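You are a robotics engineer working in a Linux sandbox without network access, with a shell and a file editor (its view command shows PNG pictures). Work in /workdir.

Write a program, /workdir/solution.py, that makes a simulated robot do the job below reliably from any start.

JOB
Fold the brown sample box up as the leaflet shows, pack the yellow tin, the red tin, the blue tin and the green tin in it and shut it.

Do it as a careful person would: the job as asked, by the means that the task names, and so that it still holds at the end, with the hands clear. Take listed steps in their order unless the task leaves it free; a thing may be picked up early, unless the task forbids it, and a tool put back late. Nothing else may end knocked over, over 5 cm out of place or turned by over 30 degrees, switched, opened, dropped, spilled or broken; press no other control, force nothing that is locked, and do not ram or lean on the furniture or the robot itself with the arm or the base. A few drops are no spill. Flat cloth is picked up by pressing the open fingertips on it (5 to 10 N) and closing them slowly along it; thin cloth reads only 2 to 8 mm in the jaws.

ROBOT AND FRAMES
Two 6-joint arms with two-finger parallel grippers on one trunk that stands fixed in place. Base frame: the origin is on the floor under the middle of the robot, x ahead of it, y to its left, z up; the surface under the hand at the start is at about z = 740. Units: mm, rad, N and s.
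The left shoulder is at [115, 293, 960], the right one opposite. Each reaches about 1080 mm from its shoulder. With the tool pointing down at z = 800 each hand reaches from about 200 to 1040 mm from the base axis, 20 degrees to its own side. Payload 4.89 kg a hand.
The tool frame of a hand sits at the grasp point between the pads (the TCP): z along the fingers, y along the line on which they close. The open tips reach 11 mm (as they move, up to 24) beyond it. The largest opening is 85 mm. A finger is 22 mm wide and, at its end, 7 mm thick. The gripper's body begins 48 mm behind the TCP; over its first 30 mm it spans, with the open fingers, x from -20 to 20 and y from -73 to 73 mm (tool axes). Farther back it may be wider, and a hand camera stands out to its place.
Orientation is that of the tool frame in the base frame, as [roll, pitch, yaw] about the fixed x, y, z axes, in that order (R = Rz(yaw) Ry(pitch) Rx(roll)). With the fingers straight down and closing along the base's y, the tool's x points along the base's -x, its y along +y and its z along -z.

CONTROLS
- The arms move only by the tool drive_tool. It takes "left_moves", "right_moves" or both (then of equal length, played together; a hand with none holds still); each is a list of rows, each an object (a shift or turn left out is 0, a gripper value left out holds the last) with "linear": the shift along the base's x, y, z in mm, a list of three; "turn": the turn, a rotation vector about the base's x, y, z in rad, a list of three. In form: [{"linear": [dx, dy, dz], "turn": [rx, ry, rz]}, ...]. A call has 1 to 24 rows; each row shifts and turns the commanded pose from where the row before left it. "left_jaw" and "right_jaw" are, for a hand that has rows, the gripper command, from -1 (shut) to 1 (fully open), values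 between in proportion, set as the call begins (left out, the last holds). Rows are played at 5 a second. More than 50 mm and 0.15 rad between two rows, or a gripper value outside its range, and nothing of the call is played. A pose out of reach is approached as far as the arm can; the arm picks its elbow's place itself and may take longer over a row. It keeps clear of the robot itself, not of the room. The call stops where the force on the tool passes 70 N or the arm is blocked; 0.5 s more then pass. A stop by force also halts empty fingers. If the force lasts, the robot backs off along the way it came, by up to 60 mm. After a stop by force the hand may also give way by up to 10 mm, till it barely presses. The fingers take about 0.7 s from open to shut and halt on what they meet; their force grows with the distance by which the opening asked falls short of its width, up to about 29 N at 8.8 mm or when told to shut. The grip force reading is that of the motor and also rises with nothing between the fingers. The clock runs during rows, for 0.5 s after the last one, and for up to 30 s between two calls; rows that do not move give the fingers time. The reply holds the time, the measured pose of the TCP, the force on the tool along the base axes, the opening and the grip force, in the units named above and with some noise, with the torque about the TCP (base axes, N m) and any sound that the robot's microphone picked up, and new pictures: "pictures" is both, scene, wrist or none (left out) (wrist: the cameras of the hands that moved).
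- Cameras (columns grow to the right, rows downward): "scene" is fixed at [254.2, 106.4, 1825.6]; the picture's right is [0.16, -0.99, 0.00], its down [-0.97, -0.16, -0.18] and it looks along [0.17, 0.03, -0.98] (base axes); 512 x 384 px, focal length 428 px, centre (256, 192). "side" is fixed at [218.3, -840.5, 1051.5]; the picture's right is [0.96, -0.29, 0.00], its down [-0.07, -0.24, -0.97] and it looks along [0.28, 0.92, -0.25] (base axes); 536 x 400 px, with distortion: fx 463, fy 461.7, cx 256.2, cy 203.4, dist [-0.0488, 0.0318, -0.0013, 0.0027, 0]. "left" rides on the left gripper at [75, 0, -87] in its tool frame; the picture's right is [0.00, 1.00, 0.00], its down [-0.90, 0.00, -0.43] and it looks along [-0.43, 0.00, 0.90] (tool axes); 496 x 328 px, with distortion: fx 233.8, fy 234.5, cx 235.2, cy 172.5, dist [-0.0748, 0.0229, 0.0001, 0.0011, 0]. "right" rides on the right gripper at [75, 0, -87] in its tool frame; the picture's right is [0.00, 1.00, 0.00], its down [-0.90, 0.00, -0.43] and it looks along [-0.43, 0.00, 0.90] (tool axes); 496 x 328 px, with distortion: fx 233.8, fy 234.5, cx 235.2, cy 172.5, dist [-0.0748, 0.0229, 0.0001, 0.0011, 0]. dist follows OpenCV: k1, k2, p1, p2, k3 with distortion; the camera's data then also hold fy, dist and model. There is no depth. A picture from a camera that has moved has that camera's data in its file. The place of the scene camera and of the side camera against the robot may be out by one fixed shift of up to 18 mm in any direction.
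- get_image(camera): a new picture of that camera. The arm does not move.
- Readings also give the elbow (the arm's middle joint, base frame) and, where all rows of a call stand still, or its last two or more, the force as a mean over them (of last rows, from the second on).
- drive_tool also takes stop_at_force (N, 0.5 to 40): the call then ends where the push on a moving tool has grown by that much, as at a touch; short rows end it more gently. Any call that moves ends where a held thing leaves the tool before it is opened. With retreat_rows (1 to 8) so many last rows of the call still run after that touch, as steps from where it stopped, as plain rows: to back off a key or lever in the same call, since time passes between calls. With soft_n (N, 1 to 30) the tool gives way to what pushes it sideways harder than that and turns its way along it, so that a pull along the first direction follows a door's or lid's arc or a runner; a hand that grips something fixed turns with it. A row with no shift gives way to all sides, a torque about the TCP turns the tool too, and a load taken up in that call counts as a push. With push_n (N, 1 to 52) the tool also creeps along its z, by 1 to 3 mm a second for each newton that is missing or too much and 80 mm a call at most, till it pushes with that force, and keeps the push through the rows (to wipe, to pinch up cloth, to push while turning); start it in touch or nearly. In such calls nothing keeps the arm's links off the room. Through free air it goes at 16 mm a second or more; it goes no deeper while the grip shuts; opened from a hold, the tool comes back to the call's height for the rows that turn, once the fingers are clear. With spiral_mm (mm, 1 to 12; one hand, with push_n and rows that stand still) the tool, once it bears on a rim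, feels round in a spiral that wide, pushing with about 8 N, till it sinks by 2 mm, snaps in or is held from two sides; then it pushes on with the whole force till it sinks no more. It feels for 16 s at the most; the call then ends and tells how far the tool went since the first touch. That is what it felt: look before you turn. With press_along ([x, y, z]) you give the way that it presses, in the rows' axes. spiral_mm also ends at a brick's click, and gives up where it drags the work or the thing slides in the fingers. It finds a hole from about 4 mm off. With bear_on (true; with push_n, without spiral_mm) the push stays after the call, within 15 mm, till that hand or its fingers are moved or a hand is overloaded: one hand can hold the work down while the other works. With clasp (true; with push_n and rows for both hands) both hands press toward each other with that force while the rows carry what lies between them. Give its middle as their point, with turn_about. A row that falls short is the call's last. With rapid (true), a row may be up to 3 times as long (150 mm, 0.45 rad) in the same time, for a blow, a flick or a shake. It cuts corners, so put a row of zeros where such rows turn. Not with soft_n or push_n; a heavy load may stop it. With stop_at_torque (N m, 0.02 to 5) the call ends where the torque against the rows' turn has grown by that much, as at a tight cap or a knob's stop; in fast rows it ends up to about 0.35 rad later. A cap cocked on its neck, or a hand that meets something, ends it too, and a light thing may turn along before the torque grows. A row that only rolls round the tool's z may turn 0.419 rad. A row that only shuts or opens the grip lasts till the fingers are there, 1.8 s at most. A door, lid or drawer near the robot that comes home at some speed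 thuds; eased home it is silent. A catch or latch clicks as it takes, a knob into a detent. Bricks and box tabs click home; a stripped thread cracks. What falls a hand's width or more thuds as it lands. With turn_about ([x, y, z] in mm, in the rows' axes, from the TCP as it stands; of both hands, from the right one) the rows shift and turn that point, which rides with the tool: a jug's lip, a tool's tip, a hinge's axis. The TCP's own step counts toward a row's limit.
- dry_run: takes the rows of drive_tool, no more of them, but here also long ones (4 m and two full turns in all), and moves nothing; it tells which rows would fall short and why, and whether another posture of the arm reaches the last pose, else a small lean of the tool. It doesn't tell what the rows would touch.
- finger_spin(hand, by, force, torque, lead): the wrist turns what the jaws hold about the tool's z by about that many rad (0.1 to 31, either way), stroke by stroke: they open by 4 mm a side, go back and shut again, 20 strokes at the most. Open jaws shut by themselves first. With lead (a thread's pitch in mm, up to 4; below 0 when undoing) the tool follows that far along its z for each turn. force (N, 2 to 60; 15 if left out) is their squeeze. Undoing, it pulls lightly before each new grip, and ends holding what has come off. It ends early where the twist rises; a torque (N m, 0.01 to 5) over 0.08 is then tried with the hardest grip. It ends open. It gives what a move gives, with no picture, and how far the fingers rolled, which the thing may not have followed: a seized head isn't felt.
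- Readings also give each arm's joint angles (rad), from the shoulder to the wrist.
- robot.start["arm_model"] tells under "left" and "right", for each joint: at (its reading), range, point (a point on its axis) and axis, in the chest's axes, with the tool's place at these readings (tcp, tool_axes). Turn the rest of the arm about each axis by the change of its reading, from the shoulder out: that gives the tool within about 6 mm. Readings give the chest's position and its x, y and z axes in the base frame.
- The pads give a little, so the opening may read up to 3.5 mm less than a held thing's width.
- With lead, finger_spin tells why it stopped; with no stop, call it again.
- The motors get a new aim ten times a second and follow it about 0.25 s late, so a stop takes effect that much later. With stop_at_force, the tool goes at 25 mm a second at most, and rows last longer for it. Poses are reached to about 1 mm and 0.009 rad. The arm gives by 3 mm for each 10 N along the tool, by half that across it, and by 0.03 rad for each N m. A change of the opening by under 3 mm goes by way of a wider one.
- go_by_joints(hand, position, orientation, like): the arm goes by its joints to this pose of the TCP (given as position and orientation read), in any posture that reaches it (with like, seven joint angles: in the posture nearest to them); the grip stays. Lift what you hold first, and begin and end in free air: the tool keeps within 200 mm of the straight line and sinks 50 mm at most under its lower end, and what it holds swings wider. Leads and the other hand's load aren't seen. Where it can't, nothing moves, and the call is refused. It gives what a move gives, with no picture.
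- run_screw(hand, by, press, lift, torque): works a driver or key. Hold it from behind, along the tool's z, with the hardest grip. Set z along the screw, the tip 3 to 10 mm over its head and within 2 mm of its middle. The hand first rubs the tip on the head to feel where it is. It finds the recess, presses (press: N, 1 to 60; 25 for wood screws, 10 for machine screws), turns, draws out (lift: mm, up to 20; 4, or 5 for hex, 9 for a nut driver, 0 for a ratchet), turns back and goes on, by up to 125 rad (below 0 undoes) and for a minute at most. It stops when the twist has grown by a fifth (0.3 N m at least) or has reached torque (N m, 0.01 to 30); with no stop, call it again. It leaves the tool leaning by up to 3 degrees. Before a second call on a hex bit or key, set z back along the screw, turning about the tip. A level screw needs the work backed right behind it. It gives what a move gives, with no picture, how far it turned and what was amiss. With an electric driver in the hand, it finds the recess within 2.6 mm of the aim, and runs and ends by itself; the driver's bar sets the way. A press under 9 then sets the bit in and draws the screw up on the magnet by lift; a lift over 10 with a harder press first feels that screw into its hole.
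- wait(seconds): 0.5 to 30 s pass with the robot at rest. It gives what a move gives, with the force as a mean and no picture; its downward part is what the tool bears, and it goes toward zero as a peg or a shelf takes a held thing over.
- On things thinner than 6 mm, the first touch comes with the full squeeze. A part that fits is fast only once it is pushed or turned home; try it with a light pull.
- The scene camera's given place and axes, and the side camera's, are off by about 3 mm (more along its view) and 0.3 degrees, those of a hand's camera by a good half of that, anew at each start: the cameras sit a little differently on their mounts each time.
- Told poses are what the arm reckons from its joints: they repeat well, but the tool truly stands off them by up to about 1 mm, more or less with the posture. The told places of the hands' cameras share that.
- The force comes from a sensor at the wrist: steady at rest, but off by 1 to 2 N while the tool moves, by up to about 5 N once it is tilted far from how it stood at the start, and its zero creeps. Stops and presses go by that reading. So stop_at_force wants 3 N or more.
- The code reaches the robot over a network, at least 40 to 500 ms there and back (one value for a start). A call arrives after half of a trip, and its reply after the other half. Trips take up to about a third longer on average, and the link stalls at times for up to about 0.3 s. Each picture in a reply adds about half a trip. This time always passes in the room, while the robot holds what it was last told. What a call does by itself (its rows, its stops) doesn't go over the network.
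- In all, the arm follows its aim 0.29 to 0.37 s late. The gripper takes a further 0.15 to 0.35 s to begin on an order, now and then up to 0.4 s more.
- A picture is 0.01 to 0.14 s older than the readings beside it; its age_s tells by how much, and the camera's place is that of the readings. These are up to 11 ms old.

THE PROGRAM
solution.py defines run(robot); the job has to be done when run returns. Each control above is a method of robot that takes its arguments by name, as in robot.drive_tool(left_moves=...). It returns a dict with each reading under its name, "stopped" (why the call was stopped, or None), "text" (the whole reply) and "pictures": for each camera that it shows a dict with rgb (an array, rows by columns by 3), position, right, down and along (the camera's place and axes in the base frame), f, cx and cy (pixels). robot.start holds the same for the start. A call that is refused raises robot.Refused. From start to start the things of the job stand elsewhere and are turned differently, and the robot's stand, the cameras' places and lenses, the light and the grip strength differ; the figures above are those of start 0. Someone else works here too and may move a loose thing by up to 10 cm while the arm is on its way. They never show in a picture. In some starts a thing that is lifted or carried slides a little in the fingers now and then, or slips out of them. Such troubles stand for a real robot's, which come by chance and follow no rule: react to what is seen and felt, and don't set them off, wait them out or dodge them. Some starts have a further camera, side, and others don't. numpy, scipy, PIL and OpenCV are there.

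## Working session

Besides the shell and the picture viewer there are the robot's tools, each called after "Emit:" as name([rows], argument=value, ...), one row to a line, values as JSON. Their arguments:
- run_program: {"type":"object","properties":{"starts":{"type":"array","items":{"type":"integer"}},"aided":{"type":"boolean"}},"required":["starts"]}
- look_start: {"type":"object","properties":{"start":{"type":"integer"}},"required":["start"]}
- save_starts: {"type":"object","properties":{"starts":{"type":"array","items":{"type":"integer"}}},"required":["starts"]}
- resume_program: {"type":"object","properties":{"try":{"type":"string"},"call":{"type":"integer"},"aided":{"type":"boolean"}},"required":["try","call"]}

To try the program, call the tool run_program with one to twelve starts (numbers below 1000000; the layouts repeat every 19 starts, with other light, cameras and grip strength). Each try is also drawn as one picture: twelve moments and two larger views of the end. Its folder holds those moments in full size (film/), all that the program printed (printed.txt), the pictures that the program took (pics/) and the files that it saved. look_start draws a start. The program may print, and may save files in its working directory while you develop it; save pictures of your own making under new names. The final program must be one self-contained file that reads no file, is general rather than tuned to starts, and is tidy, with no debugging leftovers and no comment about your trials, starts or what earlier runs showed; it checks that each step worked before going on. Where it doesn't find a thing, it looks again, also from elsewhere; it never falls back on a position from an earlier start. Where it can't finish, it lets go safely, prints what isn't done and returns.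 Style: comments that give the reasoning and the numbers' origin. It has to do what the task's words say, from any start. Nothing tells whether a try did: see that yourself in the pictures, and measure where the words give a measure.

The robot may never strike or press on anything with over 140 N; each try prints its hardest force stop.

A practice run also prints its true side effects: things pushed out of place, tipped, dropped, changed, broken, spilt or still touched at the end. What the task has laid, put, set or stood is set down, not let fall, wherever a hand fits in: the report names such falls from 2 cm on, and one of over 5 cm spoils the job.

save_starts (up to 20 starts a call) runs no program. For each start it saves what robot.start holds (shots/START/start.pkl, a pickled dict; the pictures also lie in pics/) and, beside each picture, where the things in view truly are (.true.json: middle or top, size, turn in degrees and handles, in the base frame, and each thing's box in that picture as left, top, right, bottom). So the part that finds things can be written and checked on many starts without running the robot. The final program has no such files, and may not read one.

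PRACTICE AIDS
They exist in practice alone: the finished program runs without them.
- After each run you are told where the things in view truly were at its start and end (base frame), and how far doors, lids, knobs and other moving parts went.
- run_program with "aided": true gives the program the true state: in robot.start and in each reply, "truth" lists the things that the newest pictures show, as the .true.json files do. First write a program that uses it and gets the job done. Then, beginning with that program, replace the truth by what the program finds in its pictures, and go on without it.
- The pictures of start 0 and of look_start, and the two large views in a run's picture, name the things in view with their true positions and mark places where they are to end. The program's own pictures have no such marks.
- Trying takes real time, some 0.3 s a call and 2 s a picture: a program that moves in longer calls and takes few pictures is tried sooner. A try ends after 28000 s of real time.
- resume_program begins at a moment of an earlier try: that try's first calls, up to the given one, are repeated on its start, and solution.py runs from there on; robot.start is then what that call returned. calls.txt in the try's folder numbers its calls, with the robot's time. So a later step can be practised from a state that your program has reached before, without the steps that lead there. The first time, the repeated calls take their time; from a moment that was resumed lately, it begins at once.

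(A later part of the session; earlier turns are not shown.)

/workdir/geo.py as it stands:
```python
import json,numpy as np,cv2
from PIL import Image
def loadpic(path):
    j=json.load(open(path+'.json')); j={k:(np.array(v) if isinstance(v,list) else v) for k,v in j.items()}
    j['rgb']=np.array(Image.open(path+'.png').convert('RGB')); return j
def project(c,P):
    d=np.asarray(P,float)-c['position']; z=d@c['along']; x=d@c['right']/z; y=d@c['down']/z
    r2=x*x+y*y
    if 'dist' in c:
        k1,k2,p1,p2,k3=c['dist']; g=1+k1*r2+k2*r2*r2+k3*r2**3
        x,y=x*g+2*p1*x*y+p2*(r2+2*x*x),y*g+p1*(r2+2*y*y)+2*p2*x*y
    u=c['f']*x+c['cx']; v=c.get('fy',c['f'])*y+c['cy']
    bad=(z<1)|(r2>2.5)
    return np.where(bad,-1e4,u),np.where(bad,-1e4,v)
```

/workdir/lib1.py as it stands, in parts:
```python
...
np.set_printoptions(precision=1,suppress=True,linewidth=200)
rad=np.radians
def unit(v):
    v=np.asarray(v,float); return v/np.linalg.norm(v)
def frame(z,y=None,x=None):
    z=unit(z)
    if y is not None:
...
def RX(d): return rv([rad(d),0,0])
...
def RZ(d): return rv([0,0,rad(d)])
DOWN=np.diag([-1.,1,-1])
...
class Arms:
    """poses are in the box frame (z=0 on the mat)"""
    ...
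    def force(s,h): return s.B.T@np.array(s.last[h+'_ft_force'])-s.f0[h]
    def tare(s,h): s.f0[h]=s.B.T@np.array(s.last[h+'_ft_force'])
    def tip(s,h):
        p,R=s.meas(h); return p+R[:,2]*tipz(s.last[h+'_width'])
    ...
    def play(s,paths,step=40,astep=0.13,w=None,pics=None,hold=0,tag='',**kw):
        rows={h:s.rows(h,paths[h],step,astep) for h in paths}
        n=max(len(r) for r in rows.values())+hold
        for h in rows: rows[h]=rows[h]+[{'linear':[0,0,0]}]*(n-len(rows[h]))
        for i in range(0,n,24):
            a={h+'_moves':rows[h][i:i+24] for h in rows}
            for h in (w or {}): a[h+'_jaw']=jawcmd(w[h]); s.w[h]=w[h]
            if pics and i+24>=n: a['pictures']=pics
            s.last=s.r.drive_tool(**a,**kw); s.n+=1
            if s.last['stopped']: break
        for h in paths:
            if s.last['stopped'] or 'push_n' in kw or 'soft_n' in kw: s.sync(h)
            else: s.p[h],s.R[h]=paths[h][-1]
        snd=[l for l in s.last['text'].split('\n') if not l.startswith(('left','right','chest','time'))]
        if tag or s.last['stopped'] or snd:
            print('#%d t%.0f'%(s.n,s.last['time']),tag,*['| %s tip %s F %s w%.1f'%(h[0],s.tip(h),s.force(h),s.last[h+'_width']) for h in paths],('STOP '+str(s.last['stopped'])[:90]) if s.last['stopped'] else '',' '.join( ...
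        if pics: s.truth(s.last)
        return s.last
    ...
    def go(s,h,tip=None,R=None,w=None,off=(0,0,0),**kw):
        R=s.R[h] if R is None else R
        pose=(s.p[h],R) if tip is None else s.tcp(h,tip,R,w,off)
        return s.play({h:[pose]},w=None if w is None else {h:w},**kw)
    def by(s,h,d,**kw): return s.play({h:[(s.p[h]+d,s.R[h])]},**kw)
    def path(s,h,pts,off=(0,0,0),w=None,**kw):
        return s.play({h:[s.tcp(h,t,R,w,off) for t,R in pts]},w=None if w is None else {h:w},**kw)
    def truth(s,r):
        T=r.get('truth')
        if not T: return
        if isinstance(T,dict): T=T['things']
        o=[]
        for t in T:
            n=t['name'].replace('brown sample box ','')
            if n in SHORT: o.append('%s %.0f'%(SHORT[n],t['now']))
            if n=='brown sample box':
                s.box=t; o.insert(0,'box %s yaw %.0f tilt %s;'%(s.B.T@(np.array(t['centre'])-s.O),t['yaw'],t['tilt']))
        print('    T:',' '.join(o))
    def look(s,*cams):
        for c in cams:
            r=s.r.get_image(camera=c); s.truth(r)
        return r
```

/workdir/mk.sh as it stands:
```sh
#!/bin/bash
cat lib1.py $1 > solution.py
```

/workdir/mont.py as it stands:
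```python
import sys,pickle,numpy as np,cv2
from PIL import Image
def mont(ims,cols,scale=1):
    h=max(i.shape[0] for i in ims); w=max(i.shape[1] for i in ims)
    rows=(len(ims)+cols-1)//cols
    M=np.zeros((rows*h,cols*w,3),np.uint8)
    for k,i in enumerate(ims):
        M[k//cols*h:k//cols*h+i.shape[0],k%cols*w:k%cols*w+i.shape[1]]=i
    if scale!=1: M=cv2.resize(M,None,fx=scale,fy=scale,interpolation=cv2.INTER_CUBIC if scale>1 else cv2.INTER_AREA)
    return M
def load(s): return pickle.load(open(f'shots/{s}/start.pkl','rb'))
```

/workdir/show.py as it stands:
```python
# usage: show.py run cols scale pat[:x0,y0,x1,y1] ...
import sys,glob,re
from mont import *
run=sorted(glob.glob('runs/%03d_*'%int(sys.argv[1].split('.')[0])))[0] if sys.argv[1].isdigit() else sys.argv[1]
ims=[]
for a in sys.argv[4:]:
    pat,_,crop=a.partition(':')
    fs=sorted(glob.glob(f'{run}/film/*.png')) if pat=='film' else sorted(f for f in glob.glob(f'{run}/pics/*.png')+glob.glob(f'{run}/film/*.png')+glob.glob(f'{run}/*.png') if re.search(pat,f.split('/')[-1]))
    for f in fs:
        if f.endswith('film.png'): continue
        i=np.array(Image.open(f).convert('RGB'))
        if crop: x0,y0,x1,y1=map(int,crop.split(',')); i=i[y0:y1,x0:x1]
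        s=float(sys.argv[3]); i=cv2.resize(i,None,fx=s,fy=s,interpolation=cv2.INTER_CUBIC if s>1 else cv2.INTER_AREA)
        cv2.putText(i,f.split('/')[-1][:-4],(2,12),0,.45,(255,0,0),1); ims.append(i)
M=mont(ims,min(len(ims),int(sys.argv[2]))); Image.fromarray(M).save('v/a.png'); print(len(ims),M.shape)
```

```bash
cd /workdir; python3 -c "
from geo import *
from mont import mont
P='runs/003_start0/pics/'
ims=[]
for n,w,ax in ((2,0,0),(5,0,1),(9,85,1)):
    c=loadpic(P+'%03d_side'%n); a=np.radians(-17); X=np.array([np.cos(a),np.sin(a),0])
    s=4; xs=np.arange(-80,80,1/s); zs=np.arange(130,-15,-1/s)
    G=np.array([329.4,-469.3,880.7])+xs[None,:,None]*X+zs[:,None,None]*np.array([0,0,1])
    u,v=project(c,G); im=cv2.remap(c['rgb'],(u-.5).astype('f4'),(v-.5).astype('f4'),cv2.INTER_CUBIC)
    im=(255*(im/255.)**.55).astype('u1').copy()
    for x in range(-80,80,10):
        for z in range(-10,130,10): cv2.circle(im,((x+80)*s,(130-z)*s),1,(255,0,0) if x and z else (0,0,255),-1)
    ims.append(im)
Image.fromarray(mont(ims,3)).save('v/a.png')
"
```

```text
(no output)
```

View /workdir/v/a.png

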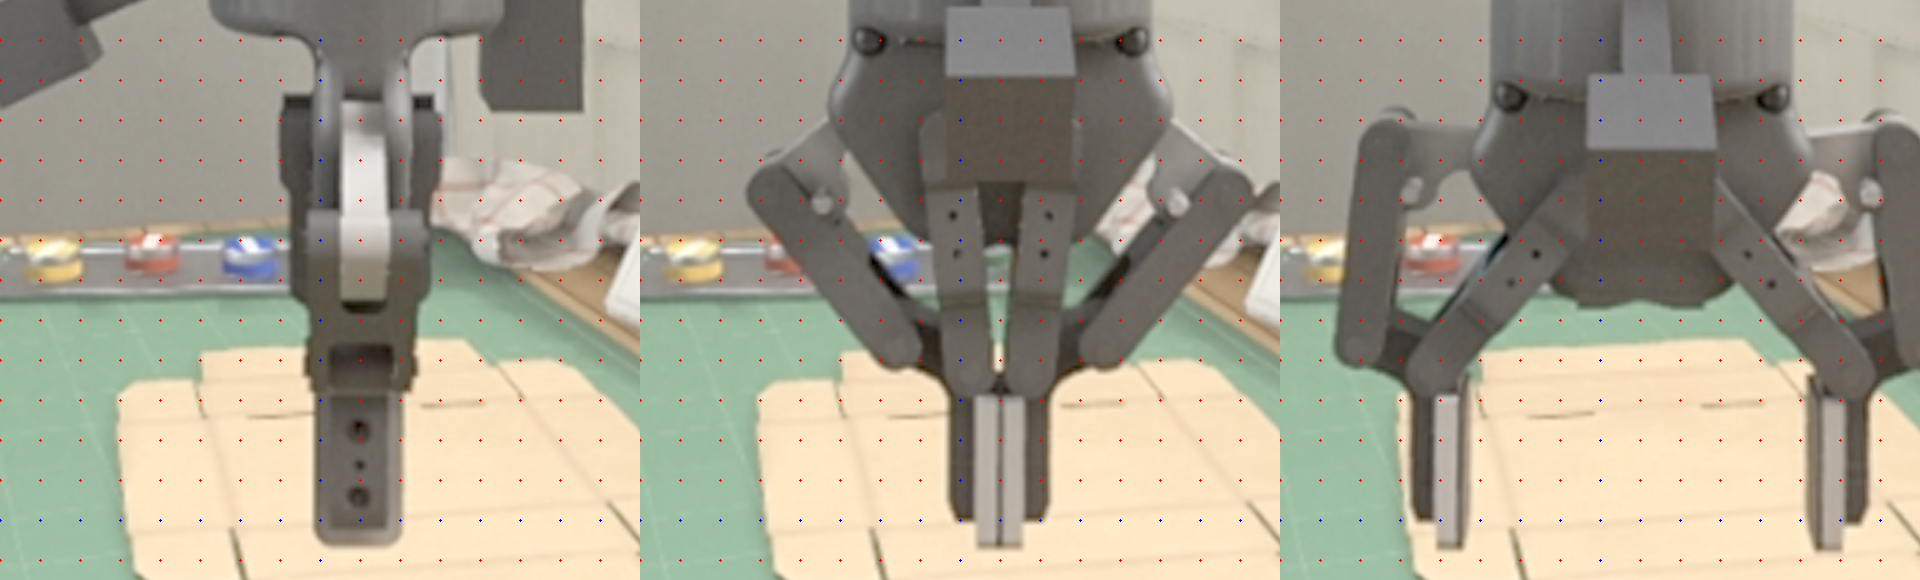

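```bash
cd /workdir
python3 - <<'E'
s=open('/workdir/lib1.py').read()
s=s.replace("rad=np.radians\n","""rad=np.radians
_log=open('log.txt','w')
def print(*a): _log.write(' '.join(str(x) for x in a)+'\\n'); _log.flush()
""")
s=s.replace("if not l.startswith(('left','right','chest','time'))]","if not l.startswith(('left','right','chest','time','stopped'))]")
s=s.replace("str(s.last['stopped'])[:90]","str(s.last['stopped'])[11:70]")
open('/workdir/lib1.py','w').write(s)
E
cat > e1.py <<'E'
def run(robot):
    A=Arms(robot,(468.3,-99.6),-7.3)
    Rh=RX(35)@DOWN
    A.go('right',[0,-60,150],Rh,w=0)
    A.go('right',[20,-45,15],Rh,hold=2); A.tare('right')
    A.by('right',[0,0,-20],stop_at_force=4,tag='touch')
    A.by('right',[0,0,-6],hold=2,tag='press')
    Rl=RZ(-90)@DOWN
    A.go('left',[145,60,200],Rl,w=0)
    A.go('left',[146,30,8],Rl,hold=2,tag='above'); A.tare('left')
    A.by('left',[0,0,-20],stop_at_force=3,tag='touch')
    A.by('left',[0,0,0],hold=2,tag='rest')
    z=A.tip('left')[2]
    for x in (142,141,140,139,138,137,136):
        A.go('left',[x,30,z+0.2],Rl,hold=2,tag='in %s'%x)
        if A.force('left')[0]>4: break
    r=x-93.5
    for a in (3,6,10,15,20,30,45,60,75,90):
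        A.go('left',[86.5+7+r*np.cos(rad(a)),30,z+r*np.sin(rad(a))*(1 if a<=30 else .6)+(0 if a<=30 else 5)],Rl,hold=2,tag='arc %s'%a)
        if a in (10,20,45,90): A.look('side')
    A.go('left',[150,30,30],Rl,hold=2,tag='back'); A.look('side')
    robot.wait(seconds=10); A.look('side')
E
./mk.sh e1.py
```

```text
(no output)
```

Emit:
run_program(starts=[0], aided=true)

```text
start 0: the program ran to its end; ended at 49 s after 31 calls; force stops 0; side effects: sample box is still touched; picture: runs/004_start0/film.png
truly, at the start (base frame, mm): brown sample box middle [468.0, -100.0, 741.0], turned 173.0 degrees; yellow tin middle [343.0, 262.0, 754.0], turned -122.0 degrees; brown sample box inside top [468.0, -101.0, 743.0], turned 173.0 degrees; red tin middle [413.0, 264.0, 754.0], turned -108.0 degrees; blue tin middle [478.0, 234.0, 754.0], turned -94.0 degrees; green tin middle [548.0, 235.0, 754.0], turned -80.0 degrees; brown sample box left front ear middle [590.0, -19.0, 741.0], turned to -0.0 degrees (shut 90.0, open 0.0); brown sample box front wall middle [480.0, -7.0, 741.0], turned to -0.0 degrees (shut 90.0, open 0.0); brown sample box wall top middle [483.0, 20.0, 741.0], turned to -0.0 degrees (shut 90.0, open 0.0); brown sample box left side middle [578.0, -113.0, 741.0], turned to 0.0 degrees (shut 90.0, open 0.0); brown sample box inner wall middle [487.0, 47.0, 741.0], turned to 0.0 degrees (shut 90.0, open 0.0); sample box leaflet middle [805.0, -105.0, 873.0], turned -83.0 degrees; brown sample box left back ear middle [566.0, -205.0, 741.0], turned to 0.0 degrees (shut 90.0, open 0.0); brown sample box right front ear middle [370.0, 9.0, 741.0], turned to -0.0 degrees (shut 90.0, open 0.0); brown sample box back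 wall middle [457.0, -192.0, 741.0], turned to -0.0 degrees (shut 90.0, open 0.0); brown sample box right side middle [358.0, -86.0, 741.0], turned to 0.0 degrees (shut 90.0, open 0.0)
truly, at the end (base frame, mm): brown sample box middle [467.0, -100.0, 741.0], turned 174.0 degrees; yellow tin middle [343.0, 262.0, 754.0], turned -122.0 degrees; brown sample box inside top [467.0, -102.0, 743.0], turned 174.0 degrees; red tin middle [413.0, 264.0, 754.0], turned -108.0 degrees; blue tin middle [478.0, 234.0, 754.0], turned -94.0 degrees; green tin middle [548.0, 235.0, 754.0], turned -80.0 degrees; brown sample box back wall middle [456.0, -193.0, 741.0], turned to 0.0 degrees (shut 90.0, open 0.0); brown sample box left side middle [577.0, -112.0, 742.0], turned to 0.5 degrees (shut 90.0, open 0.0); brown sample box left front ear middle [587.0, -18.0, 742.0], turned to -0.0 degrees (shut 90.0, open 0.0); brown sample box left back ear middle [566.0, -205.0, 742.0], turned to 0.1 degrees (shut 90.0, open 0.0); brown sample box lid middle [447.0, -280.0, 742.0], turned to -0.0 degrees (shut 90.0, open 0.0); brown sample box right back ear middle [347.0, -180.0, 742.0], turned to 0.1 degrees (shut 90.0, open 0.0); brown sample box right side middle [357.0, -88.0, 742.0], turned to 0.0 degrees (shut 90.0, open 0.0); brown sample box left lid wing middle [546.0, -294.0, 741.0], turned to 0.0 degrees (shut 90.0, open 0.0); brown sample box front wall middle [477.0, -7.0, 742.0], turned to -0.0 degrees (shut 90.0, open 0.0); brown sample box right lid wing middle [347.0, -272.0, 742.0], turned to -0.0 degrees (shut 90.0, open 0.0)
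truly, parts that move: brown sample box left front ear turns from 90 (shut) to 0 (open) degrees: -0 at the start, -0 to -0 on the way, -0 at the end; brown sample box front wall turns from 90 (shut) to 0 (open) degrees: -0 at the start, -0 to -0 on the way, -0 at the end; brown sample box wall top turns from 90 (shut) to 0 (open) degrees: -0 at the start, -0 to -0 on the way, -0 at the end; brown sample box left side turns from 90 (shut) to 0 (open) degrees: 0 at the start, 0 to 4.7 on the way, 0.5 at the end; brown sample box inner wall turns from 90 (shut) to 0 (open) degrees: 0 at the start, 0 to 0 on the way, 0 at the end; brown sample box left back ear turns from 90 (shut) to 0 (open) degrees: 0 at the start, 0 to 0.1 on the way, 0.1 at the end; brown sample box right front ear turns from 90 (shut) to 0 (open) degrees: -0 at the start, -0 to -0 on the way, -0 at the end; brown sample box back wall turns from 90 (shut) to 0 (open) degrees: -0 at the start, -0 to 0.1 on the way, 0 at the end
```

```bash
cd /workdir; d=$(ls -d runs/* | tail -1); ls $d; cat $d/log.txt
```

```text
calls.txt
film
film.png
log.txt
pics
printed.txt
solution.py
#3 t5 touch | r tip [ 19.8 -45.3   5.4] F [ 0.2 -0.2  1.6] w0.0 STOP row 1 (right hand): the force on the tool changed by as muc 
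#4 t7 press | r tip [ 19.6 -45.1   4.2] F [-2.4  0.3 16. ] w0.0  
#6 t12 above | l tip [144.8  30.2   8.5] F [ 0.2 -0.4  1.2] w0.0  
#7 t14 touch | l tip [144.7  30.3   0.8] F [ 0.4  0.3 -0.7] w0.0 STOP row 1 (left hand): the force on the tool changed by as much 
#8 t15 rest | l tip [144.7  30.3   0.8] F [ 0.5  0.7 -1.3] w0.0  
#9 t17 in 142 | l tip [142.5  29.8   0.7] F [ 0.8  0.6 -1.4] w0.0  
#10 t18 in 141 | l tip [141.4  29.6   1. ] F [ 0.7 -0.  -1. ] w0.0  
#11 t19 in 140 | l tip [140.7  30.2   1. ] F [ 2.8 -0.5 -1.1] w0.0  
#12 t21 in 139 | l tip [140.2  30.3   1. ] F [ 3.4  0.3 -2. ] w0.0  
#13 t22 in 138 | l tip [139.   30.3   1.4] F [ 4.5  1.8 -1.2] w0.0  
#14 t23 arc 3 | l tip [139.1  30.7   2.1] F [ 3.8  1.1 -1.9] w0.0  
#15 t25 arc 6 | l tip [138.5  30.8   4.8] F [ 3.4  1.1 -2.4] w0.0  
#16 t26 arc 10 | l tip [137.   29.9   8.6] F [ 1.   1.  -1.4] w0.0  
    T: box [-1.2 -0.6  1. ] yaw 174 tilt 0; BW 0 Ls 0 Lfe -0 Lbe 0 Lid -0 Rbe 0 Rs 0 Lw 0 FW 0 WT -0
#17 t28 arc 15 | l tip [137.1  29.9  11.9] F [ 0.9  0.3 -1.4] w0.0  
#18 t29 arc 20 | l tip [135.9  29.5  16. ] F [ 0.3  0.6 -1.4] w0.0  
    T: box [-1.2 -0.6  1. ] yaw 174 tilt 0; BW 0 Ls 0 Lfe -0 Lbe 0 Lid -0 Rbe 0 Rs 0 Lw 0 FW -0 WT -0
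#19 t31 arc 30 | l tip [132.4  29.9  22.6] F [ 0.2 -0.2 -1.3] w0.0  
#20 t32 arc 45 | l tip [125.6  30.2  24.6] F [ 1.1 -0.2 -1.4] w0.0  
    T: box [-1.2 -0.6  1. ] yaw 174 tilt 0; BW 0 Ls 0 Lfe -0 Lbe 0 Lid -0 Rbe 0 Rs 0 FW -0 Lw 0 WT -0
#21 t33 arc 60 | l tip [116.4  30.   28.8] F [ 0.8 -0.2 -1.4] w0.0  
#22 t35 arc 75 | l tip [105.2  30.3  30.9] F [ 0.3 -0.2 -1.3] w0.0  
#23 t36 arc 90 | l tip [94.1 30.2 32.6] F [ 0.   0.6 -0.2] w0.0  
    T: box [-1.2 -0.6  1. ] yaw 174 tilt 0; BW 0 Ls 0 Lfe -0 Lbe 0 Lid -0 FW -0 Rbe 0 WT -0 Rs 0 Lw 0
#24 t38 back | l tip [150.4  29.6  29.4] F [-0.1  0.1 -0.8] w0.0  
    T: box [-1.2 -0.6  1. ] yaw 174 tilt 0; BW 0 Ls 0 Lfe -0 Lbe 0 Lid -0 Rbe 0 Rs 0 Lw 0 FW -0 Rw -0
    T: box [-1.2 -0.6  1. ] yaw 174 tilt 0; BW 0 Ls 0 Lfe -0 Lbe 0 Lid -0 Rbe 0 Rs 0 Lw 0 FW -0 Rw -0
```

```bash
cd /workdir; python3 - <<'E'
s=open('/workdir/lib1.py').read()
s=s.replace("s.last[h+'_width']) for h in paths]","s.last[h+'_width']) for h in (paths if not s.both else ('left','right'))]").replace("s.n=0\n","s.n=0; s.both=True\n")
s=s.replace("str(s.last['stopped'])[11:70]","str(s.last['stopped'])[11:70].replace('the force on the tool ','')")
open('/workdir/lib1.py','w').write(s)
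E
cat > e1.py <<'E'
def run(robot):
    A=Arms(robot,(468.3,-99.6),-7.3)
    Rh=RX(40)@RZ(90)@DOWN
    A.go('right',[0,-60,150],Rh,w=70)
    A.go('right',[0,-25,18],Rh,hold=2); A.tare('right')
    A.by('right',[0,0,-20],stop_at_force=4,tag='touch')
    A.by('right',[0,0,-9],hold=2,tag='press')
    Rl=RZ(-90)@DOWN
    A.go('left',[145,60,200],Rl,w=0)
    A.go('left',[146,0,8],Rl,hold=2,tag='above'); A.tare('left')
    A.by('left',[0,0,-20],stop_at_force=3,tag='touch')
    A.by('left',[0,0,0],hold=2,tag='rest')
    z=A.tip('left')[2]-0.5
    for x in (142,140,139,138,137,136):
        A.go('left',[x,0,z],Rl,hold=2,tag='in %s'%x)
        if A.force('left')[0]>8: break
    r=x-93.5
    for a in (3,6,10,15,20,30,45,60,75,90):
        A.go('left',[86.5+7+r*np.cos(rad(a))+(0 if a<=45 else 2),0,z+r*np.sin(rad(min(a,45)))],Rl,hold=2,tag='arc %s'%a)
        if a in (10,20,45,90): A.look('side')
    A.go('left',[150,0,30],Rl,hold=2,tag='back'); A.look('side')
    robot.wait(seconds=10); A.look('side')
E
./mk.sh e1.py; cat > lg <<'E'
#!/bin/bash
cd /workdir; d=$(ls -d runs/* | tail -1); echo $d; cat $d/log.txt | sed 's/  */ /g; s/\[ /[/g; s/ \]/]/g'; tail -5 $d/printed.txt
E
chmod +x lg
```

```text
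(no output)
```

Emit:
run_program(starts=[0], aided=true)

```text
start 0: the program ran to its end; ended at 52 s after 32 calls; force stops 0; side effects: sample box is still touched; picture: runs/005_start0/film.png
truly, at the start (base frame, mm): brown sample box middle [468.0, -100.0, 741.0], turned 173.0 degrees; yellow tin middle [343.0, 262.0, 754.0], turned -122.0 degrees; brown sample box inside top [468.0, -101.0, 743.0], turned 173.0 degrees; red tin middle [413.0, 264.0, 754.0], turned -108.0 degrees; blue tin middle [478.0, 234.0, 754.0], turned -94.0 degrees; green tin middle [548.0, 235.0, 754.0], turned -80.0 degrees; brown sample box left front ear middle [590.0, -19.0, 741.0], turned to -0.0 degrees (shut 90.0, open 0.0); brown sample box front wall middle [480.0, -7.0, 741.0], turned to -0.0 degrees (shut 90.0, open 0.0); brown sample box wall top middle [483.0, 20.0, 741.0], turned to -0.0 degrees (shut 90.0, open 0.0); brown sample box left side middle [578.0, -113.0, 741.0], turned to 0.0 degrees (shut 90.0, open 0.0); brown sample box inner wall middle [487.0, 47.0, 741.0], turned to 0.0 degrees (shut 90.0, open 0.0); sample box leaflet middle [805.0, -105.0, 873.0], turned -83.0 degrees; brown sample box left back ear middle [566.0, -205.0, 741.0], turned to 0.0 degrees (shut 90.0, open 0.0); brown sample box right front ear middle [370.0, 9.0, 741.0], turned to -0.0 degrees (shut 90.0, open 0.0); brown sample box back wall middle [457.0, -192.0, 741.0], turned to -0.0 degrees (shut 90.0, open 0.0); brown sample box right side middle [358.0, -86.0, 741.0], turned to 0.0 degrees (shut 90.0, open 0.0)
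truly, at the end (base frame, mm): brown sample box middle [463.0, -99.0, 741.0], turned 173.0 degrees; yellow tin middle [343.0, 262.0, 754.0], turned -122.0 degrees; brown sample box inside top [463.0, -101.0, 743.0], turned 173.0 degrees; red tin middle [413.0, 264.0, 754.0], turned -108.0 degrees; blue tin middle [478.0, 234.0, 754.0], turned -94.0 degrees; green tin middle [548.0, 235.0, 754.0], turned -80.0 degrees; brown sample box back wall middle [453.0, -192.0, 741.0], turned to 0.0 degrees (shut 90.0, open 0.0); brown sample box left side middle [573.0, -112.0, 742.0], turned to 0.5 degrees (shut 90.0, open 0.0); brown sample box left back ear middle [562.0, -204.0, 742.0], turned to 0.1 degrees (shut 90.0, open 0.0); brown sample box left front ear middle [584.0, -18.0, 742.0], turned to 0.0 degrees (shut 90.0, open 0.0); brown sample box right side middle [353.0, -86.0, 742.0], turned to 0.1 degrees (shut 90.0, open 0.0); brown sample box right back ear middle [343.0, -179.0, 742.0], turned to 0.1 degrees (shut 90.0, open 0.0); brown sample box front wall middle [474.0, -6.0, 742.0], turned to 0.0 degrees (shut 90.0, open 0.0); brown sample box lid middle [443.0, -279.0, 741.0], turned to -0.0 degrees (shut 90.0, open 0.0); brown sample box wall top middle [477.0, 21.0, 742.0], turned to -0.0 degrees (shut 90.0, open 0.0); brown sample box right front ear middle [365.0, 8.0, 742.0], turned to -0.0 degrees (shut 90.0, open 0.0)
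truly, parts that move: brown sample box left front ear turns from 90 (shut) to 0 (open) degrees: -0 at the start, -0 to -0 on the way, 0 at the end; brown sample box front wall turns from 90 (shut) to 0 (open) degrees: -0 at the start, -0 to -0 on the way, 0 at the end; brown sample box wall top turns from 90 (shut) to 0 (open) degrees: -0 at the start, -0 to -0 on the way, -0 at the end; brown sample box left side turns from 90 (shut) to 0 (open) degrees: 0 at the start, 0 to 2.4 on the way, 0.5 at the end; brown sample box inner wall turns from 90 (shut) to 0 (open) degrees: 0 at the start, 0 to 0 on the way, 0 at the end; brown sample box left back ear turns from 90 (shut) to 0 (open) degrees: 0 at the start, 0 to 0.1 on the way, 0.1 at the end; brown sample box right front ear turns from 90 (shut) to 0 (open) degrees: -0 at the start, -0 to -0 on the way, -0 at the end; brown sample box back wall turns from 90 (shut) to 0 (open) degrees: -0 at the start, -0 to 0.1 on the way, 0 at the end
```

```bash
/workdir/lg
```

```text
runs/005_start0
#3 t7 touch | l tip [27.8 605.1 296.4] F [0.4 -0. 0.1] w85.1 | r tip [-1. -25.5 10.3] F [0.7 -0.1 0.8] w70.4 STOP row 1 (right hand): changed by as muc 
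#4 t8 press | l tip [27.4 605.2 296.5] F [0.2 0. -0.5] w85.1 | r tip [-0.7 -25.5 9.7] F [-1.8 2.5 23.7] w73.0 
#6 t14 above | l tip [145. 1.1 8.5] F [0.8 0.4 0.4] w0.0 | r tip [-0.6 -25.6 9.6] F [-1.4 2.3 23.8] w73.0 
#7 t16 touch | l tip [145.2 1.2 1.] F [-0.5 -0.9 0.] w0.0 | r tip [-0.4 -25.4 10.2] F [0.5 -1. 3.8] w70.4 STOP row 1 (left hand): changed by as much 
#8 t17 rest | l tip [145.2 1.2 1.] F [-0.5 -0.7 -0.2] w0.0 | r tip [-0.4 -25.4 10.1] F [0.2 -1. 4.2] w70.4 
#9 t18 in 142 | l tip [142.7 -0.6 0.9] F [1.1 -1. 2.1] w0.0 | r tip [-0.5 -25.3 10.1] F [0.3 -1.1 3.8] w70.4 
#10 t20 in 140 | l tip [141.3 -0.3 0.8] F [2.9 -1.1 2.1] w0.0 | r tip [-0.5 -25.3 10.1] F [0.2 -1. 3.8] w70.4 
#11 t21 in 139 | l tip [139.8 -0.3 0.7] F [4.3 -0.7 2.1] w0.0 | r tip [-0.9 -25.4 10.2] F [-1.4 -1. 4.1] w70.7 
#12 t22 in 138 | l tip [139.3 -0.2 0.7] F [5.3 0.8 3.2] w0.0 | r tip [-1. -25.2 10.1] F [-1.9 -0.4 4.2] w70.7 
#13 t24 in 137 | l tip [138.7 -0.2 0.8] F [5.4 0.7 2.6] w0.0 | r tip [-1.1 -25.2 10.1] F [-1.9 -1. 4.5] w70.7 
#14 t25 in 136 | l tip [137.3 -0.2 0.8] F [5.3 0.3 2.9] w0.0 | r tip [-1.1 -25.2 10.1] F [-1.8 -1. 4.] w70.7 
#15 t26 arc 3 | l tip [136. -0. 1.] F [4. 1.4 -0.2] w0.0 | r tip [-0.9 -25.2 10.1] F [-1.8 -1. 3.8] w70.7 
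#16 t28 arc 6 | l tip [135.7 0.3 2.9] F [3.2 -0.4 -1.3] w0.0 | r tip [-1. -25.1 10.1] F [-1.7 -0.6 3.9] w70.7 
#17 t29 arc 10 | l tip [134.9 -0.2 7.3] F [-0. 0.1 -0.7] w0.0 | r tip [-1. -25.1 10.1] F [-1.5 -0.5 4.1] w70.7 
 T: box [-5.3 -0.1 1.] yaw 173 tilt 0; Ls 0 BW 0 Lbe 0 Lfe 0 Rs 0 Rbe 0 FW 0 Lid -0 WT -0 Rfe -0
#18 t31 arc 15 | l tip [134.1 -0.6 11.] F [-0.3 -1. -0.2] w0.0 | r tip [-1. -25.1 10.1] F [-1.7 -0.7 3.9] w70.7 
#19 t32 arc 20 | l tip [133.3 -0.8 14.4] F [0.4 -0.9 -1.1] w0.0 | r tip [-1. -25.1 10.1] F [-1.7 -0.8 4.] w70.7 
 T: box [-5.3 -0.1 1.] yaw 173 tilt 0; Ls 0 BW 0 Lbe 0 Lfe 0 Rs 0 Rbe 0 FW 0 Lid -0 WT -0 Rfe -0
#20 t34 arc 30 | l tip [129.8 -0.5 21.4] F [0.3 -0.4 -0.5] w0.0 | r tip [-0.9 -25.2 10.1] F [-1.6 -0.6 4.2] w70.7 
#21 t35 arc 45 | l tip [123.5 -0.6 30.] F [-0.6 -0.9 -0.6] w0.0 | r tip [-0.9 -25.2 10.1] F [-1. -0.7 4.9] w70.7 
 T: box [-5.3 -0.1 1.] yaw 173 tilt 0; Ls 0 BW 0 Lbe 0 Lfe 0 Rs 0 Rbe 0 FW 0 Lid -0 WT -0 Rfe -0
#22 t36 arc 60 | l tip [116.7 -0.2 30.1] F [-0.5 -0.2 0.5] w0.0 | r tip [-0.9 -25.2 10.1] F [-1.1 -0.7 4.3] w70.7 
#23 t38 arc 75 | l tip [106.6 -0.7 29.8] F [-0.2 -0.9 -0.4] w0.0 | r tip [-0.9 -25.2 10.2] F [-1.4 -0.5 4.2] w70.7 
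#24 t39 arc 90 | l tip [95.5 -0.7 29.8] F [0. -1.1 0.] w0.0 | r tip [-0.8 -25.1 10.2] F [-1.3 -0.6 4.] w70.7 
 T: box [-5.3 -0.1 1.] yaw 173 tilt 0; Ls 0 BW 0 Lbe 0 Lfe 0 Rs 0 Rbe 0 FW 0 Lid -0 WT -0 Rfe -0
#25 t41 back | l tip [150. -0.2 29.4] F [-0.5 -1.6 0.2] w0.0 | r tip [-0.8 -25.1 10.2] F [-0.8 -0.7 4.2] w70.7 
 T: box [-5.3 -0.1 1.] yaw 173 tilt 0; BW 0 Ls 0 Lbe 0 Lfe 0 Rs 0 Rbe 0 FW 0 Lid -0 WT -0 Rfe -0
 T: box [-5.3 -0.1 1.] yaw 173 tilt 0; BW 0 Ls 0 Lbe 0 Lfe 0 Rs 0 Rbe 0 FW 0 Lid -0 WT -0 Rfe -0
```

```bash
cd /workdir
cat > e1.py <<'E'
def run(robot):
    A=Arms(robot,(468.3,-99.6),-7.3)
    Rh=RX(40)@RZ(90)@DOWN
    A.go('right',[0,-60,150],Rh,w=70)
    A.go('right',[0,-25,18],Rh,hold=2); A.tare('right')
    A.by('right',[0,0,-20],stop_at_force=4,tag='touch')
    A.by('right',[0,0,0],hold=4,tag='press',push_n=25,bear_on=True,press_along=[0,0,-1])
    Rl=RZ(-90)@DOWN
    A.go('left',[145,60,200],Rl,w=0)
    A.go('left',[146,0,8],Rl,hold=2,tag='above'); A.tare('left')
    A.by('left',[0,0,-20],stop_at_force=3,tag='touch')
    A.by('left',[0,0,0],hold=2,tag='rest')
    z=A.tip('left')[2]
    for x in (142,140,139,138,137,136):
        A.go('left',[x,0,z],Rl,hold=2,tag='in %s'%x)
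        if A.force('left')[0]>8: break
    r=x-93.5
    for a in (3,6,10,15,20,30,45,60,75,90):
        A.go('left',[86.5+7+r*np.cos(rad(a))+(0 if a<=45 else 2),0,z+r*np.sin(rad(min(a,45)))],Rl,hold=2,tag='arc %s'%a)
        if a in (10,20,45,90): A.look('side')
    A.go('left',[150,0,30],Rl,hold=2,tag='back'); A.look('side')
    robot.wait(seconds=10); A.look('side')
E
./mk.sh e1.py; sed -i "s/for h in (paths if not s.both else ('left','right'))\]/for h in paths],*['o%s'%s.force(h).round().astype(int) for h in s.p if h not in paths]/" lib1.py; sed -i "s/if n in SHORT: o.append/if n in SHORT and abs(t['now'])>0.7: o.append/" lib1.py; ./mk.sh e1.py
```

```text
(no output)
```

Emit:
run_program(starts=[0], aided=true)

```text
start 0: the program ran to its end; ended at 51 s after 31 calls; force stops 0; side effects: sample box is still touched; picture: runs/006_start0/film.png
truly, at the start (base frame, mm): brown sample box middle [468.0, -100.0, 741.0], turned 173.0 degrees; yellow tin middle [343.0, 262.0, 754.0], turned -122.0 degrees; brown sample box inside top [468.0, -101.0, 743.0], turned 173.0 degrees; red tin middle [413.0, 264.0, 754.0], turned -108.0 degrees; blue tin middle [478.0, 234.0, 754.0], turned -94.0 degrees; green tin middle [548.0, 235.0, 754.0], turned -80.0 degrees; brown sample box left front ear middle [590.0, -19.0, 741.0], turned to -0.0 degrees (shut 90.0, open 0.0); brown sample box front wall middle [480.0, -7.0, 741.0], turned to -0.0 degrees (shut 90.0, open 0.0); brown sample box wall top middle [483.0, 20.0, 741.0], turned to -0.0 degrees (shut 90.0, open 0.0); brown sample box left side middle [578.0, -113.0, 741.0], turned to 0.0 degrees (shut 90.0, open 0.0); brown sample box inner wall middle [487.0, 47.0, 741.0], turned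 to 0.0 degrees (shut 90.0, open 0.0); sample box leaflet middle [805.0, -105.0, 873.0], turned -83.0 degrees; brown sample box left back ear middle [566.0, -205.0, 741.0], turned to 0.0 degrees (shut 90.0, open 0.0); brown sample box right front ear middle [370.0, 9.0, 741.0], turned to -0.0 degrees (shut 90.0, open 0.0); brown sample box back wall middle [457.0, -192.0, 741.0], turned to -0.0 degrees (shut 90.0, open 0.0); brown sample box right side middle [358.0, -86.0, 741.0], turned to 0.0 degrees (shut 90.0, open 0.0)
truly, at the end (base frame, mm): brown sample box middle [468.0, -100.0, 741.0], turned 173.0 degrees; yellow tin middle [343.0, 262.0, 754.0], turned -122.0 degrees; brown sample box inside top [468.0, -101.0, 743.0], turned 173.0 degrees; red tin middle [413.0, 264.0, 754.0], turned -108.0 degrees; blue tin middle [478.0, 234.0, 754.0], turned -94.0 degrees; green tin middle [548.0, 235.0, 754.0], turned -80.0 degrees; brown sample box left side middle [572.0, -113.0, 757.0], turned to 39.7 degrees (shut 90.0, open 0.0); brown sample box back wall middle [456.0, -192.0, 742.0], turned to 0.2 degrees (shut 90.0, open 0.0); brown sample box left back ear middle [560.0, -205.0, 757.0], turned to 0.1 degrees (shut 90.0, open 0.0); brown sample box left front ear middle [584.0, -19.0, 757.0], turned to -0.0 degrees (shut 90.0, open 0.0); brown sample box right side middle [358.0, -86.0, 742.0], turned to 0.1 degrees (shut 90.0, open 0.0); brown sample box right back ear middle [347.0, -178.0, 742.0], turned to 0.1 degrees (shut 90.0, open 0.0); brown sample box front wall middle [480.0, -7.0, 742.0], turned to -0.0 degrees (shut 90.0, open 0.0); brown sample box lid middle [445.0, -279.0, 742.0], turned to -0.1 degrees (shut 90.0, open 0.0); brown sample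 box wall top middle [483.0, 20.0, 742.0], turned to -0.0 degrees (shut 90.0, open 0.0); brown sample box right front ear middle [370.0, 8.0, 742.0], turned to -0.0 degrees (shut 90.0, open 0.0)
truly, parts that move: brown sample box left front ear turns from 90 (shut) to 0 (open) degrees: -0 at the start, -0 to -0 on the way, -0 at the end; brown sample box front wall turns from 90 (shut) to 0 (open) degrees: -0 at the start, -0 to -0 on the way, -0 at the end; brown sample box wall top turns from 90 (shut) to 0 (open) degrees: -0 at the start, -0 to -0 on the way, -0 at the end; brown sample box left side turns from 90 (shut) to 0 (open) degrees: 0 at the start, 0 to 81.4 on the way, 39.7 at the end; brown sample box inner wall turns from 90 (shut) to 0 (open) degrees: 0 at the start, 0 to 0 on the way, 0 at the end; brown sample box left back ear turns from 90 (shut) to 0 (open) degrees: 0 at the start, 0 to 0.1 on the way, 0.1 at the end; brown sample box right front ear turns from 90 (shut) to 0 (open) degrees: -0 at the start, -0 to -0 on the way, -0 at the end; brown sample box back wall turns from 90 (shut) to 0 (open) degrees: -0 at the start, -0 to 0.2 on the way, 0.2 at the end
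```

```bash
/workdir/lg
```

```text
runs/006_start0
#3 t7 touch | r tip [-0.8 -25.6 10.3] F [0.7 -0.3 1.2] w70.4 o[1 0 0] STOP row 1 (right hand): changed by as muc 
#4 t8 press | r tip [-0.3 -25.7 9.6] F [-2. 0.9 23.6] w73.0 o[0 0 -1] 
#6 t14 above | l tip [144.7 0.5 9.] F [0.9 0.7 0.5] w0.0 o[-2 1 24] 
#7 t16 touch | l tip [145. 0.9 0.9] F [-1. -1.2 0.3] w0.0 o[-2 1 23] STOP row 1 (left hand): changed by as much 
#8 t17 rest | l tip [145. 0.9 1.2] F [-0.7 -0.7 0.1] w0.0 o[-2 1 23] 
#9 t18 in 142 | l tip [142.1 0.2 1.4] F [-0.4 -1.1 -0.9] w0.0 o[-2 1 24] 
#10 t20 in 140 | l tip [140.8 -0. 1.] F [3.6 -1. -0.9] w0.0 o[-2 1 24] 
#11 t21 in 139 | l tip [140.5 0. 1.4] F [6.2 -0.8 -1.4] w0.0 o[-2 1 24] 
#12 t23 in 138 | l tip [140.4 0. 1.2] F [6.5 -0.5 -0.3] w0.0 o[-2 2 24] 
#13 t24 in 137 | l tip [140.4 0.2 1.3] F [8. 0.1 -0.3] w0.0 o[-3 1 24] 
#14 t25 arc 3 | l tip [140.1 0.3 3.7] F [8.5 -0. -0.4] w0.0 o[-2 1 24] 
#15 t27 arc 6 | l tip [140. 0.3 5.3] F [9.1 -0.1 -0.9] w0.0 o[-2 1 24] 
#16 t28 arc 10 | l tip [139.2 0.4 8.9] F [8.8 -2.9 -2.] w0.0 o[-3 1 24] 
 T: box [-0.2 -0.4 1.] yaw 173 tilt 0; Ls 10
#17 t29 arc 15 | l tip [138.5 0.5 12.] F [9.1 0.2 -2.6] w0.0 o[-3 1 24] 
#18 t31 arc 20 | l tip [137.3 0.5 16.1] F [8.2 -0.4 -1.6] w0.0 o[-3 1 24] 
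 T: box [-0.2 -0.4 1.] yaw 173 tilt 0; Ls 19
#19 t32 arc 30 | l tip [134. 0.1 23.2] F [8.2 -0.3 -0.6] w0.0 o[-3 0 24] 
#20 t34 arc 45 | l tip [127. 0.2 33.4] F [7.6 -0.5 1.7] w0.0 o[-3 0 24] 
 T: box [-0.2 -0.4 1.] yaw 173 tilt 0; Ls 43
#21 t35 arc 60 | l tip [122.6 0.3 36.7] F [10.8 0.1 7.] w0.0 o[-2 0 24] 
#22 t36 arc 75 | l tip [113.9 0.2 41.8] F [12.8 0.2 17.6] w0.0 o[-3 1 23] 
#23 t38 arc 90 | l tip [100.1 -0.1 44.] F [6.3 1.4 22.9] w0.0 o[-3 0 23] 
 T: box [-0.2 -0.4 1.] yaw 173 tilt 0; Ls 81
#24 t40 back | l tip [149.6 -0.2 29.8] F [-0.8 -0.8 -0.3] w0.0 o[-3 0 23] 
 T: box [-0.2 -0.4 1.] yaw 173 tilt 0; Ls 40
 T: box [-0.2 -0.4 1.] yaw 173 tilt 0; Ls 40
```

```bash
cd /workdir
cat > e1.py <<'E'
def run(robot):
    A=Arms(robot,(468.3,-99.6),-7.3)
    Rh=RX(45)@RZ(90)@DOWN
    A.go('right',[0,-60,150],Rh,w=30)
    A.go('right',[0,-45,18],Rh,hold=2); A.tare('right')
    A.by('right',[0,0,-20],stop_at_force=4,tag='touch')
    A.by('right',[0,0,0],hold=4,tag='press',push_n=25,bear_on=True,press_along=[0,0,-1])
    Rl=DOWN@RZ(180)
    Rl=DOWN
    A.go('left',[150,60,200],Rl,w=0)
    A.go('left',[151,15,8],Rl,hold=2,tag='above'); A.tare('left')
    A.by('left',[0,0,-20],stop_at_force=3,tag='touch')
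    z=A.tip('left')[2]
    def P(u,zz): return ([86.5+11+u,15,z+zz],Rl)
    A.path('left',[P(50,0),P(48,0),P(44.5,0)],step=2,hold=2,tag='in')
    A.path('left',[P(44.5*np.cos(rad(a))+1.3*np.sin(rad(a)),46*np.sin(rad(a))) for a in range(5,36,5)],tag='35',hold=2)
    A.path('left',[P(33,30),P(28,31),P(20,31)],tag='60',hold=2); A.look('side')
    def Q(a,r=33): return P(r*np.cos(rad(a))+1.3*np.sin(rad(a)),r*np.sin(rad(a))-1.3*np.cos(rad(a))+1.3)
    for m in (90,110,125,140,155):
        A.path('left',[Q(a) for a in list(range(90,m,10))+[m]],step=10,tag='to %d'%m,hold=3); A.look('side')
        A.path('left',[Q(a) for a in range(m-10,89,-10)]+[P(35,31)],step=10,tag='back',hold=2); A.look('side')
    robot.wait(seconds=25); A.look('side')
E
./mk.sh e1.py
```

```text
(no output)
```

Emit:
run_program(starts=[0], aided=true)

```text
start 0: the program ran to its end; ended at 79 s after 33 calls; force stops 0; side effects: sample box is still touched; picture: runs/007_start0/film.png
truly, at the start (base frame, mm): brown sample box middle [468.0, -100.0, 741.0], turned 173.0 degrees; yellow tin middle [343.0, 262.0, 754.0], turned -122.0 degrees; brown sample box inside top [468.0, -101.0, 743.0], turned 173.0 degrees; red tin middle [413.0, 264.0, 754.0], turned -108.0 degrees; blue tin middle [478.0, 234.0, 754.0], turned -94.0 degrees; green tin middle [548.0, 235.0, 754.0], turned -80.0 degrees; brown sample box left front ear middle [590.0, -19.0, 741.0], turned to -0.0 degrees (shut 90.0, open 0.0); brown sample box front wall middle [480.0, -7.0, 741.0], turned to -0.0 degrees (shut 90.0, open 0.0); brown sample box wall top middle [483.0, 20.0, 741.0], turned to -0.0 degrees (shut 90.0, open 0.0); brown sample box left side middle [578.0, -113.0, 741.0],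 turned to 0.0 degrees (shut 90.0, open 0.0); brown sample box inner wall middle [487.0, 47.0, 741.0], turned to 0.0 degrees (shut 90.0, open 0.0); sample box leaflet middle [805.0, -105.0, 873.0], turned -83.0 degrees; brown sample box left back ear middle [566.0, -205.0, 741.0], turned to 0.0 degrees (shut 90.0, open 0.0); brown sample box right front ear middle [370.0, 9.0, 741.0], turned to -0.0 degrees (shut 90.0, open 0.0); brown sample box back wall middle [457.0, -192.0, 741.0], turned to -0.0 degrees (shut 90.0, open 0.0); brown sample box right side middle [358.0, -86.0, 741.0], turned to 0.0 degrees (shut 90.0, open 0.0)
truly, at the end (base frame, mm): brown sample box middle [468.0, -99.0, 741.0], turned 173.0 degrees; yellow tin middle [343.0, 262.0, 754.0], turned -122.0 degrees; brown sample box inside top [468.0, -101.0, 743.0], turned 173.0 degrees; red tin middle [413.0, 264.0, 754.0], turned -108.0 degrees; blue tin middle [478.0, 234.0, 754.0], turned -94.0 degrees; green tin middle [548.0, 235.0, 754.0], turned -80.0 degrees; brown sample box back wall middle [457.0, -192.0, 741.0], turned to 0.2 degrees (shut 90.0, open 0.0); brown sample box left side middle [578.0, -113.0, 745.0], turned to 9.3 degrees (shut 90.0, open 0.0); brown sample box left front ear middle [589.0, -18.0, 745.0], turned to -0.0 degrees (shut 90.0, open 0.0); brown sample box left back ear middle [567.0, -205.0, 745.0], turned to 0.1 degrees (shut 90.0, open 0.0); brown sample box right back ear middle [348.0, -178.0, 742.0], turned to 0.1 degrees (shut 90.0, open 0.0); brown sample box lid middle [447.0, -279.0, 742.0], turned to -0.1 degrees (shut 90.0, open 0.0); brown sample box right side middle [359.0, -86.0, 742.0], turned to 0.1 degrees (shut 90.0, open 0.0); brown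 sample box front wall middle [480.0, -7.0, 742.0], turned to -0.0 degrees (shut 90.0, open 0.0); brown sample box left lid wing middle [546.0, -294.0, 742.0], turned to 0.0 degrees (shut 90.0, open 0.0); brown sample box right lid wing middle [347.0, -270.0, 742.0], turned to -0.0 degrees (shut 90.0, open 0.0)
truly, parts that move: brown sample box left front ear turns from 90 (shut) to 0 (open) degrees: -0 at the start, -0 to -0 on the way, -0 at the end; brown sample box front wall turns from 90 (shut) to 0 (open) degrees: -0 at the start, -0 to -0 on the way, -0 at the end; brown sample box wall top turns from 90 (shut) to 0 (open) degrees: -0 at the start, -0 to -0 on the way, -0 at the end; brown sample box left side turns from 90 (shut) to 0 (open) degrees: 0 at the start, 0 to 9.3 on the way, 9.3 at the end; brown sample box inner wall turns from 90 (shut) to 0 (open) degrees: 0 at the start, 0 to 0 on the way, -0 at the end; brown sample box left back ear turns from 90 (shut) to 0 (open) degrees: 0 at the start, 0 to 0.1 on the way, 0.1 at the end; brown sample box right front ear turns from 90 (shut) to 0 (open) degrees: -0 at the start, -0 to -0 on the way, -0 at the end; brown sample box back wall turns from 90 (shut) to 0 (open) degrees: -0 at the start, -0 to 0.2 on the way, 0.2 at the end
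```

```bash
/workdir/lg
```

```text
runs/007_start0
#3 t7 touch | r tip [-0.2 -45.7 10.8] F [0.8 -0.2 0.6] w30.4 o[0 0 0] STOP row 1 (right hand): changed by as muc 
#4 t8 press | r tip [0.5 -45.4 10.4] F [-2.7 0.8 25.3] w31.4 o[0 0 0] 
#6 t16 above | l tip [151.6 14.8 8.7] F [0.5 -0.1 0.5] w0.0 o[-3 1 22] 
#7 t17 touch | l tip [152.4 14.5 0.9] F [-0.2 -0.1 1.2] w0.0 o[-2 1 23] STOP row 1 (left hand): changed by as much 
#8 t20 in | l tip [145.8 16.1 1.7] F [9.5 -0.3 -0.8] w0.0 o[-4 0 23] 
#9 t22 35 | l tip [134. 15.1 27.3] F [0.3 0.4 0.5] w0.0 o[-4 0 24] 
#10 t24 60 | l tip [116.5 15.1 32.2] F [0.4 -0.2 -0.3] w0.0 o[-3 0 23] 
 T: box [-0.4 0.6 1.] yaw 173 tilt 0; Ls 9
#11 t26 to 90 | l tip [97.8 15.6 35.] F [0.9 0.6 -0.4] w0.0 o[-3 1 23] 
 T: box [-0.4 0.6 1.] yaw 173 tilt 0; Ls 9
#12 t28 back | l tip [131.8 15.5 31.5] F [-0.6 -0.4 -0.6] w0.0 o[-3 0 22] 
 T: box [-0.4 0.6 1.] yaw 173 tilt 0; Ls 9
#13 t31 to 110 | l tip [86.6 15.2 33.5] F [0.7 -0.2 0.1] w0.0 o[-3 0 23] 
 T: box [-0.4 0.6 1.] yaw 173 tilt 0; Ls 9
#14 t34 back | l tip [131.5 14.7 31.8] F [0. 0. -0.4] w0.0 o[-3 0 22] 
 T: box [-0.4 0.6 1.] yaw 173 tilt 0; Ls 9
#15 t37 to 125 | l tip [79.1 15.4 29.8] F [-0.1 0.2 0.8] w0.0 o[-3 0 23] 
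 T: box [-0.4 0.6 1.] yaw 173 tilt 0; Ls 9
#16 t39 back | l tip [131.4 15.1 31.4] F [-0.7 -0.2 -0.1] w0.0 o[-3 0 22] 
 T: box [-0.4 0.6 1.] yaw 173 tilt 0; Ls 9
#17 t43 to 140 | l tip [72.2 15. 24.3] F [0.6 -0.5 -0.5] w0.0 o[-3 0 23] 
 T: box [-0.4 0.6 1.] yaw 173 tilt 0; Ls 9
#18 t46 back | l tip [131.7 15.1 31.7] F [-0.3 0.4 -0.3] w0.0 o[-3 0 22] 
 T: box [-0.4 0.6 1.] yaw 173 tilt 0; Ls 9
#19 t50 to 155 | l tip [67.1 15.5 16.8] F [0.6 -0.1 0.3] w0.0 o[-3 1 25] 
 T: box [-0.4 0.6 1.] yaw 173 tilt 0; Ls 9
#20 t53 back | l tip [131.6 14.6 32.] F [-1.1 -0.3 -0.5] w0.0 o[-2 0 22] 
 T: box [-0.4 0.6 1.] yaw 173 tilt 0; Ls 9
 T: box [-0.4 0.6 1.] yaw 173 tilt 0; Ls 9
```

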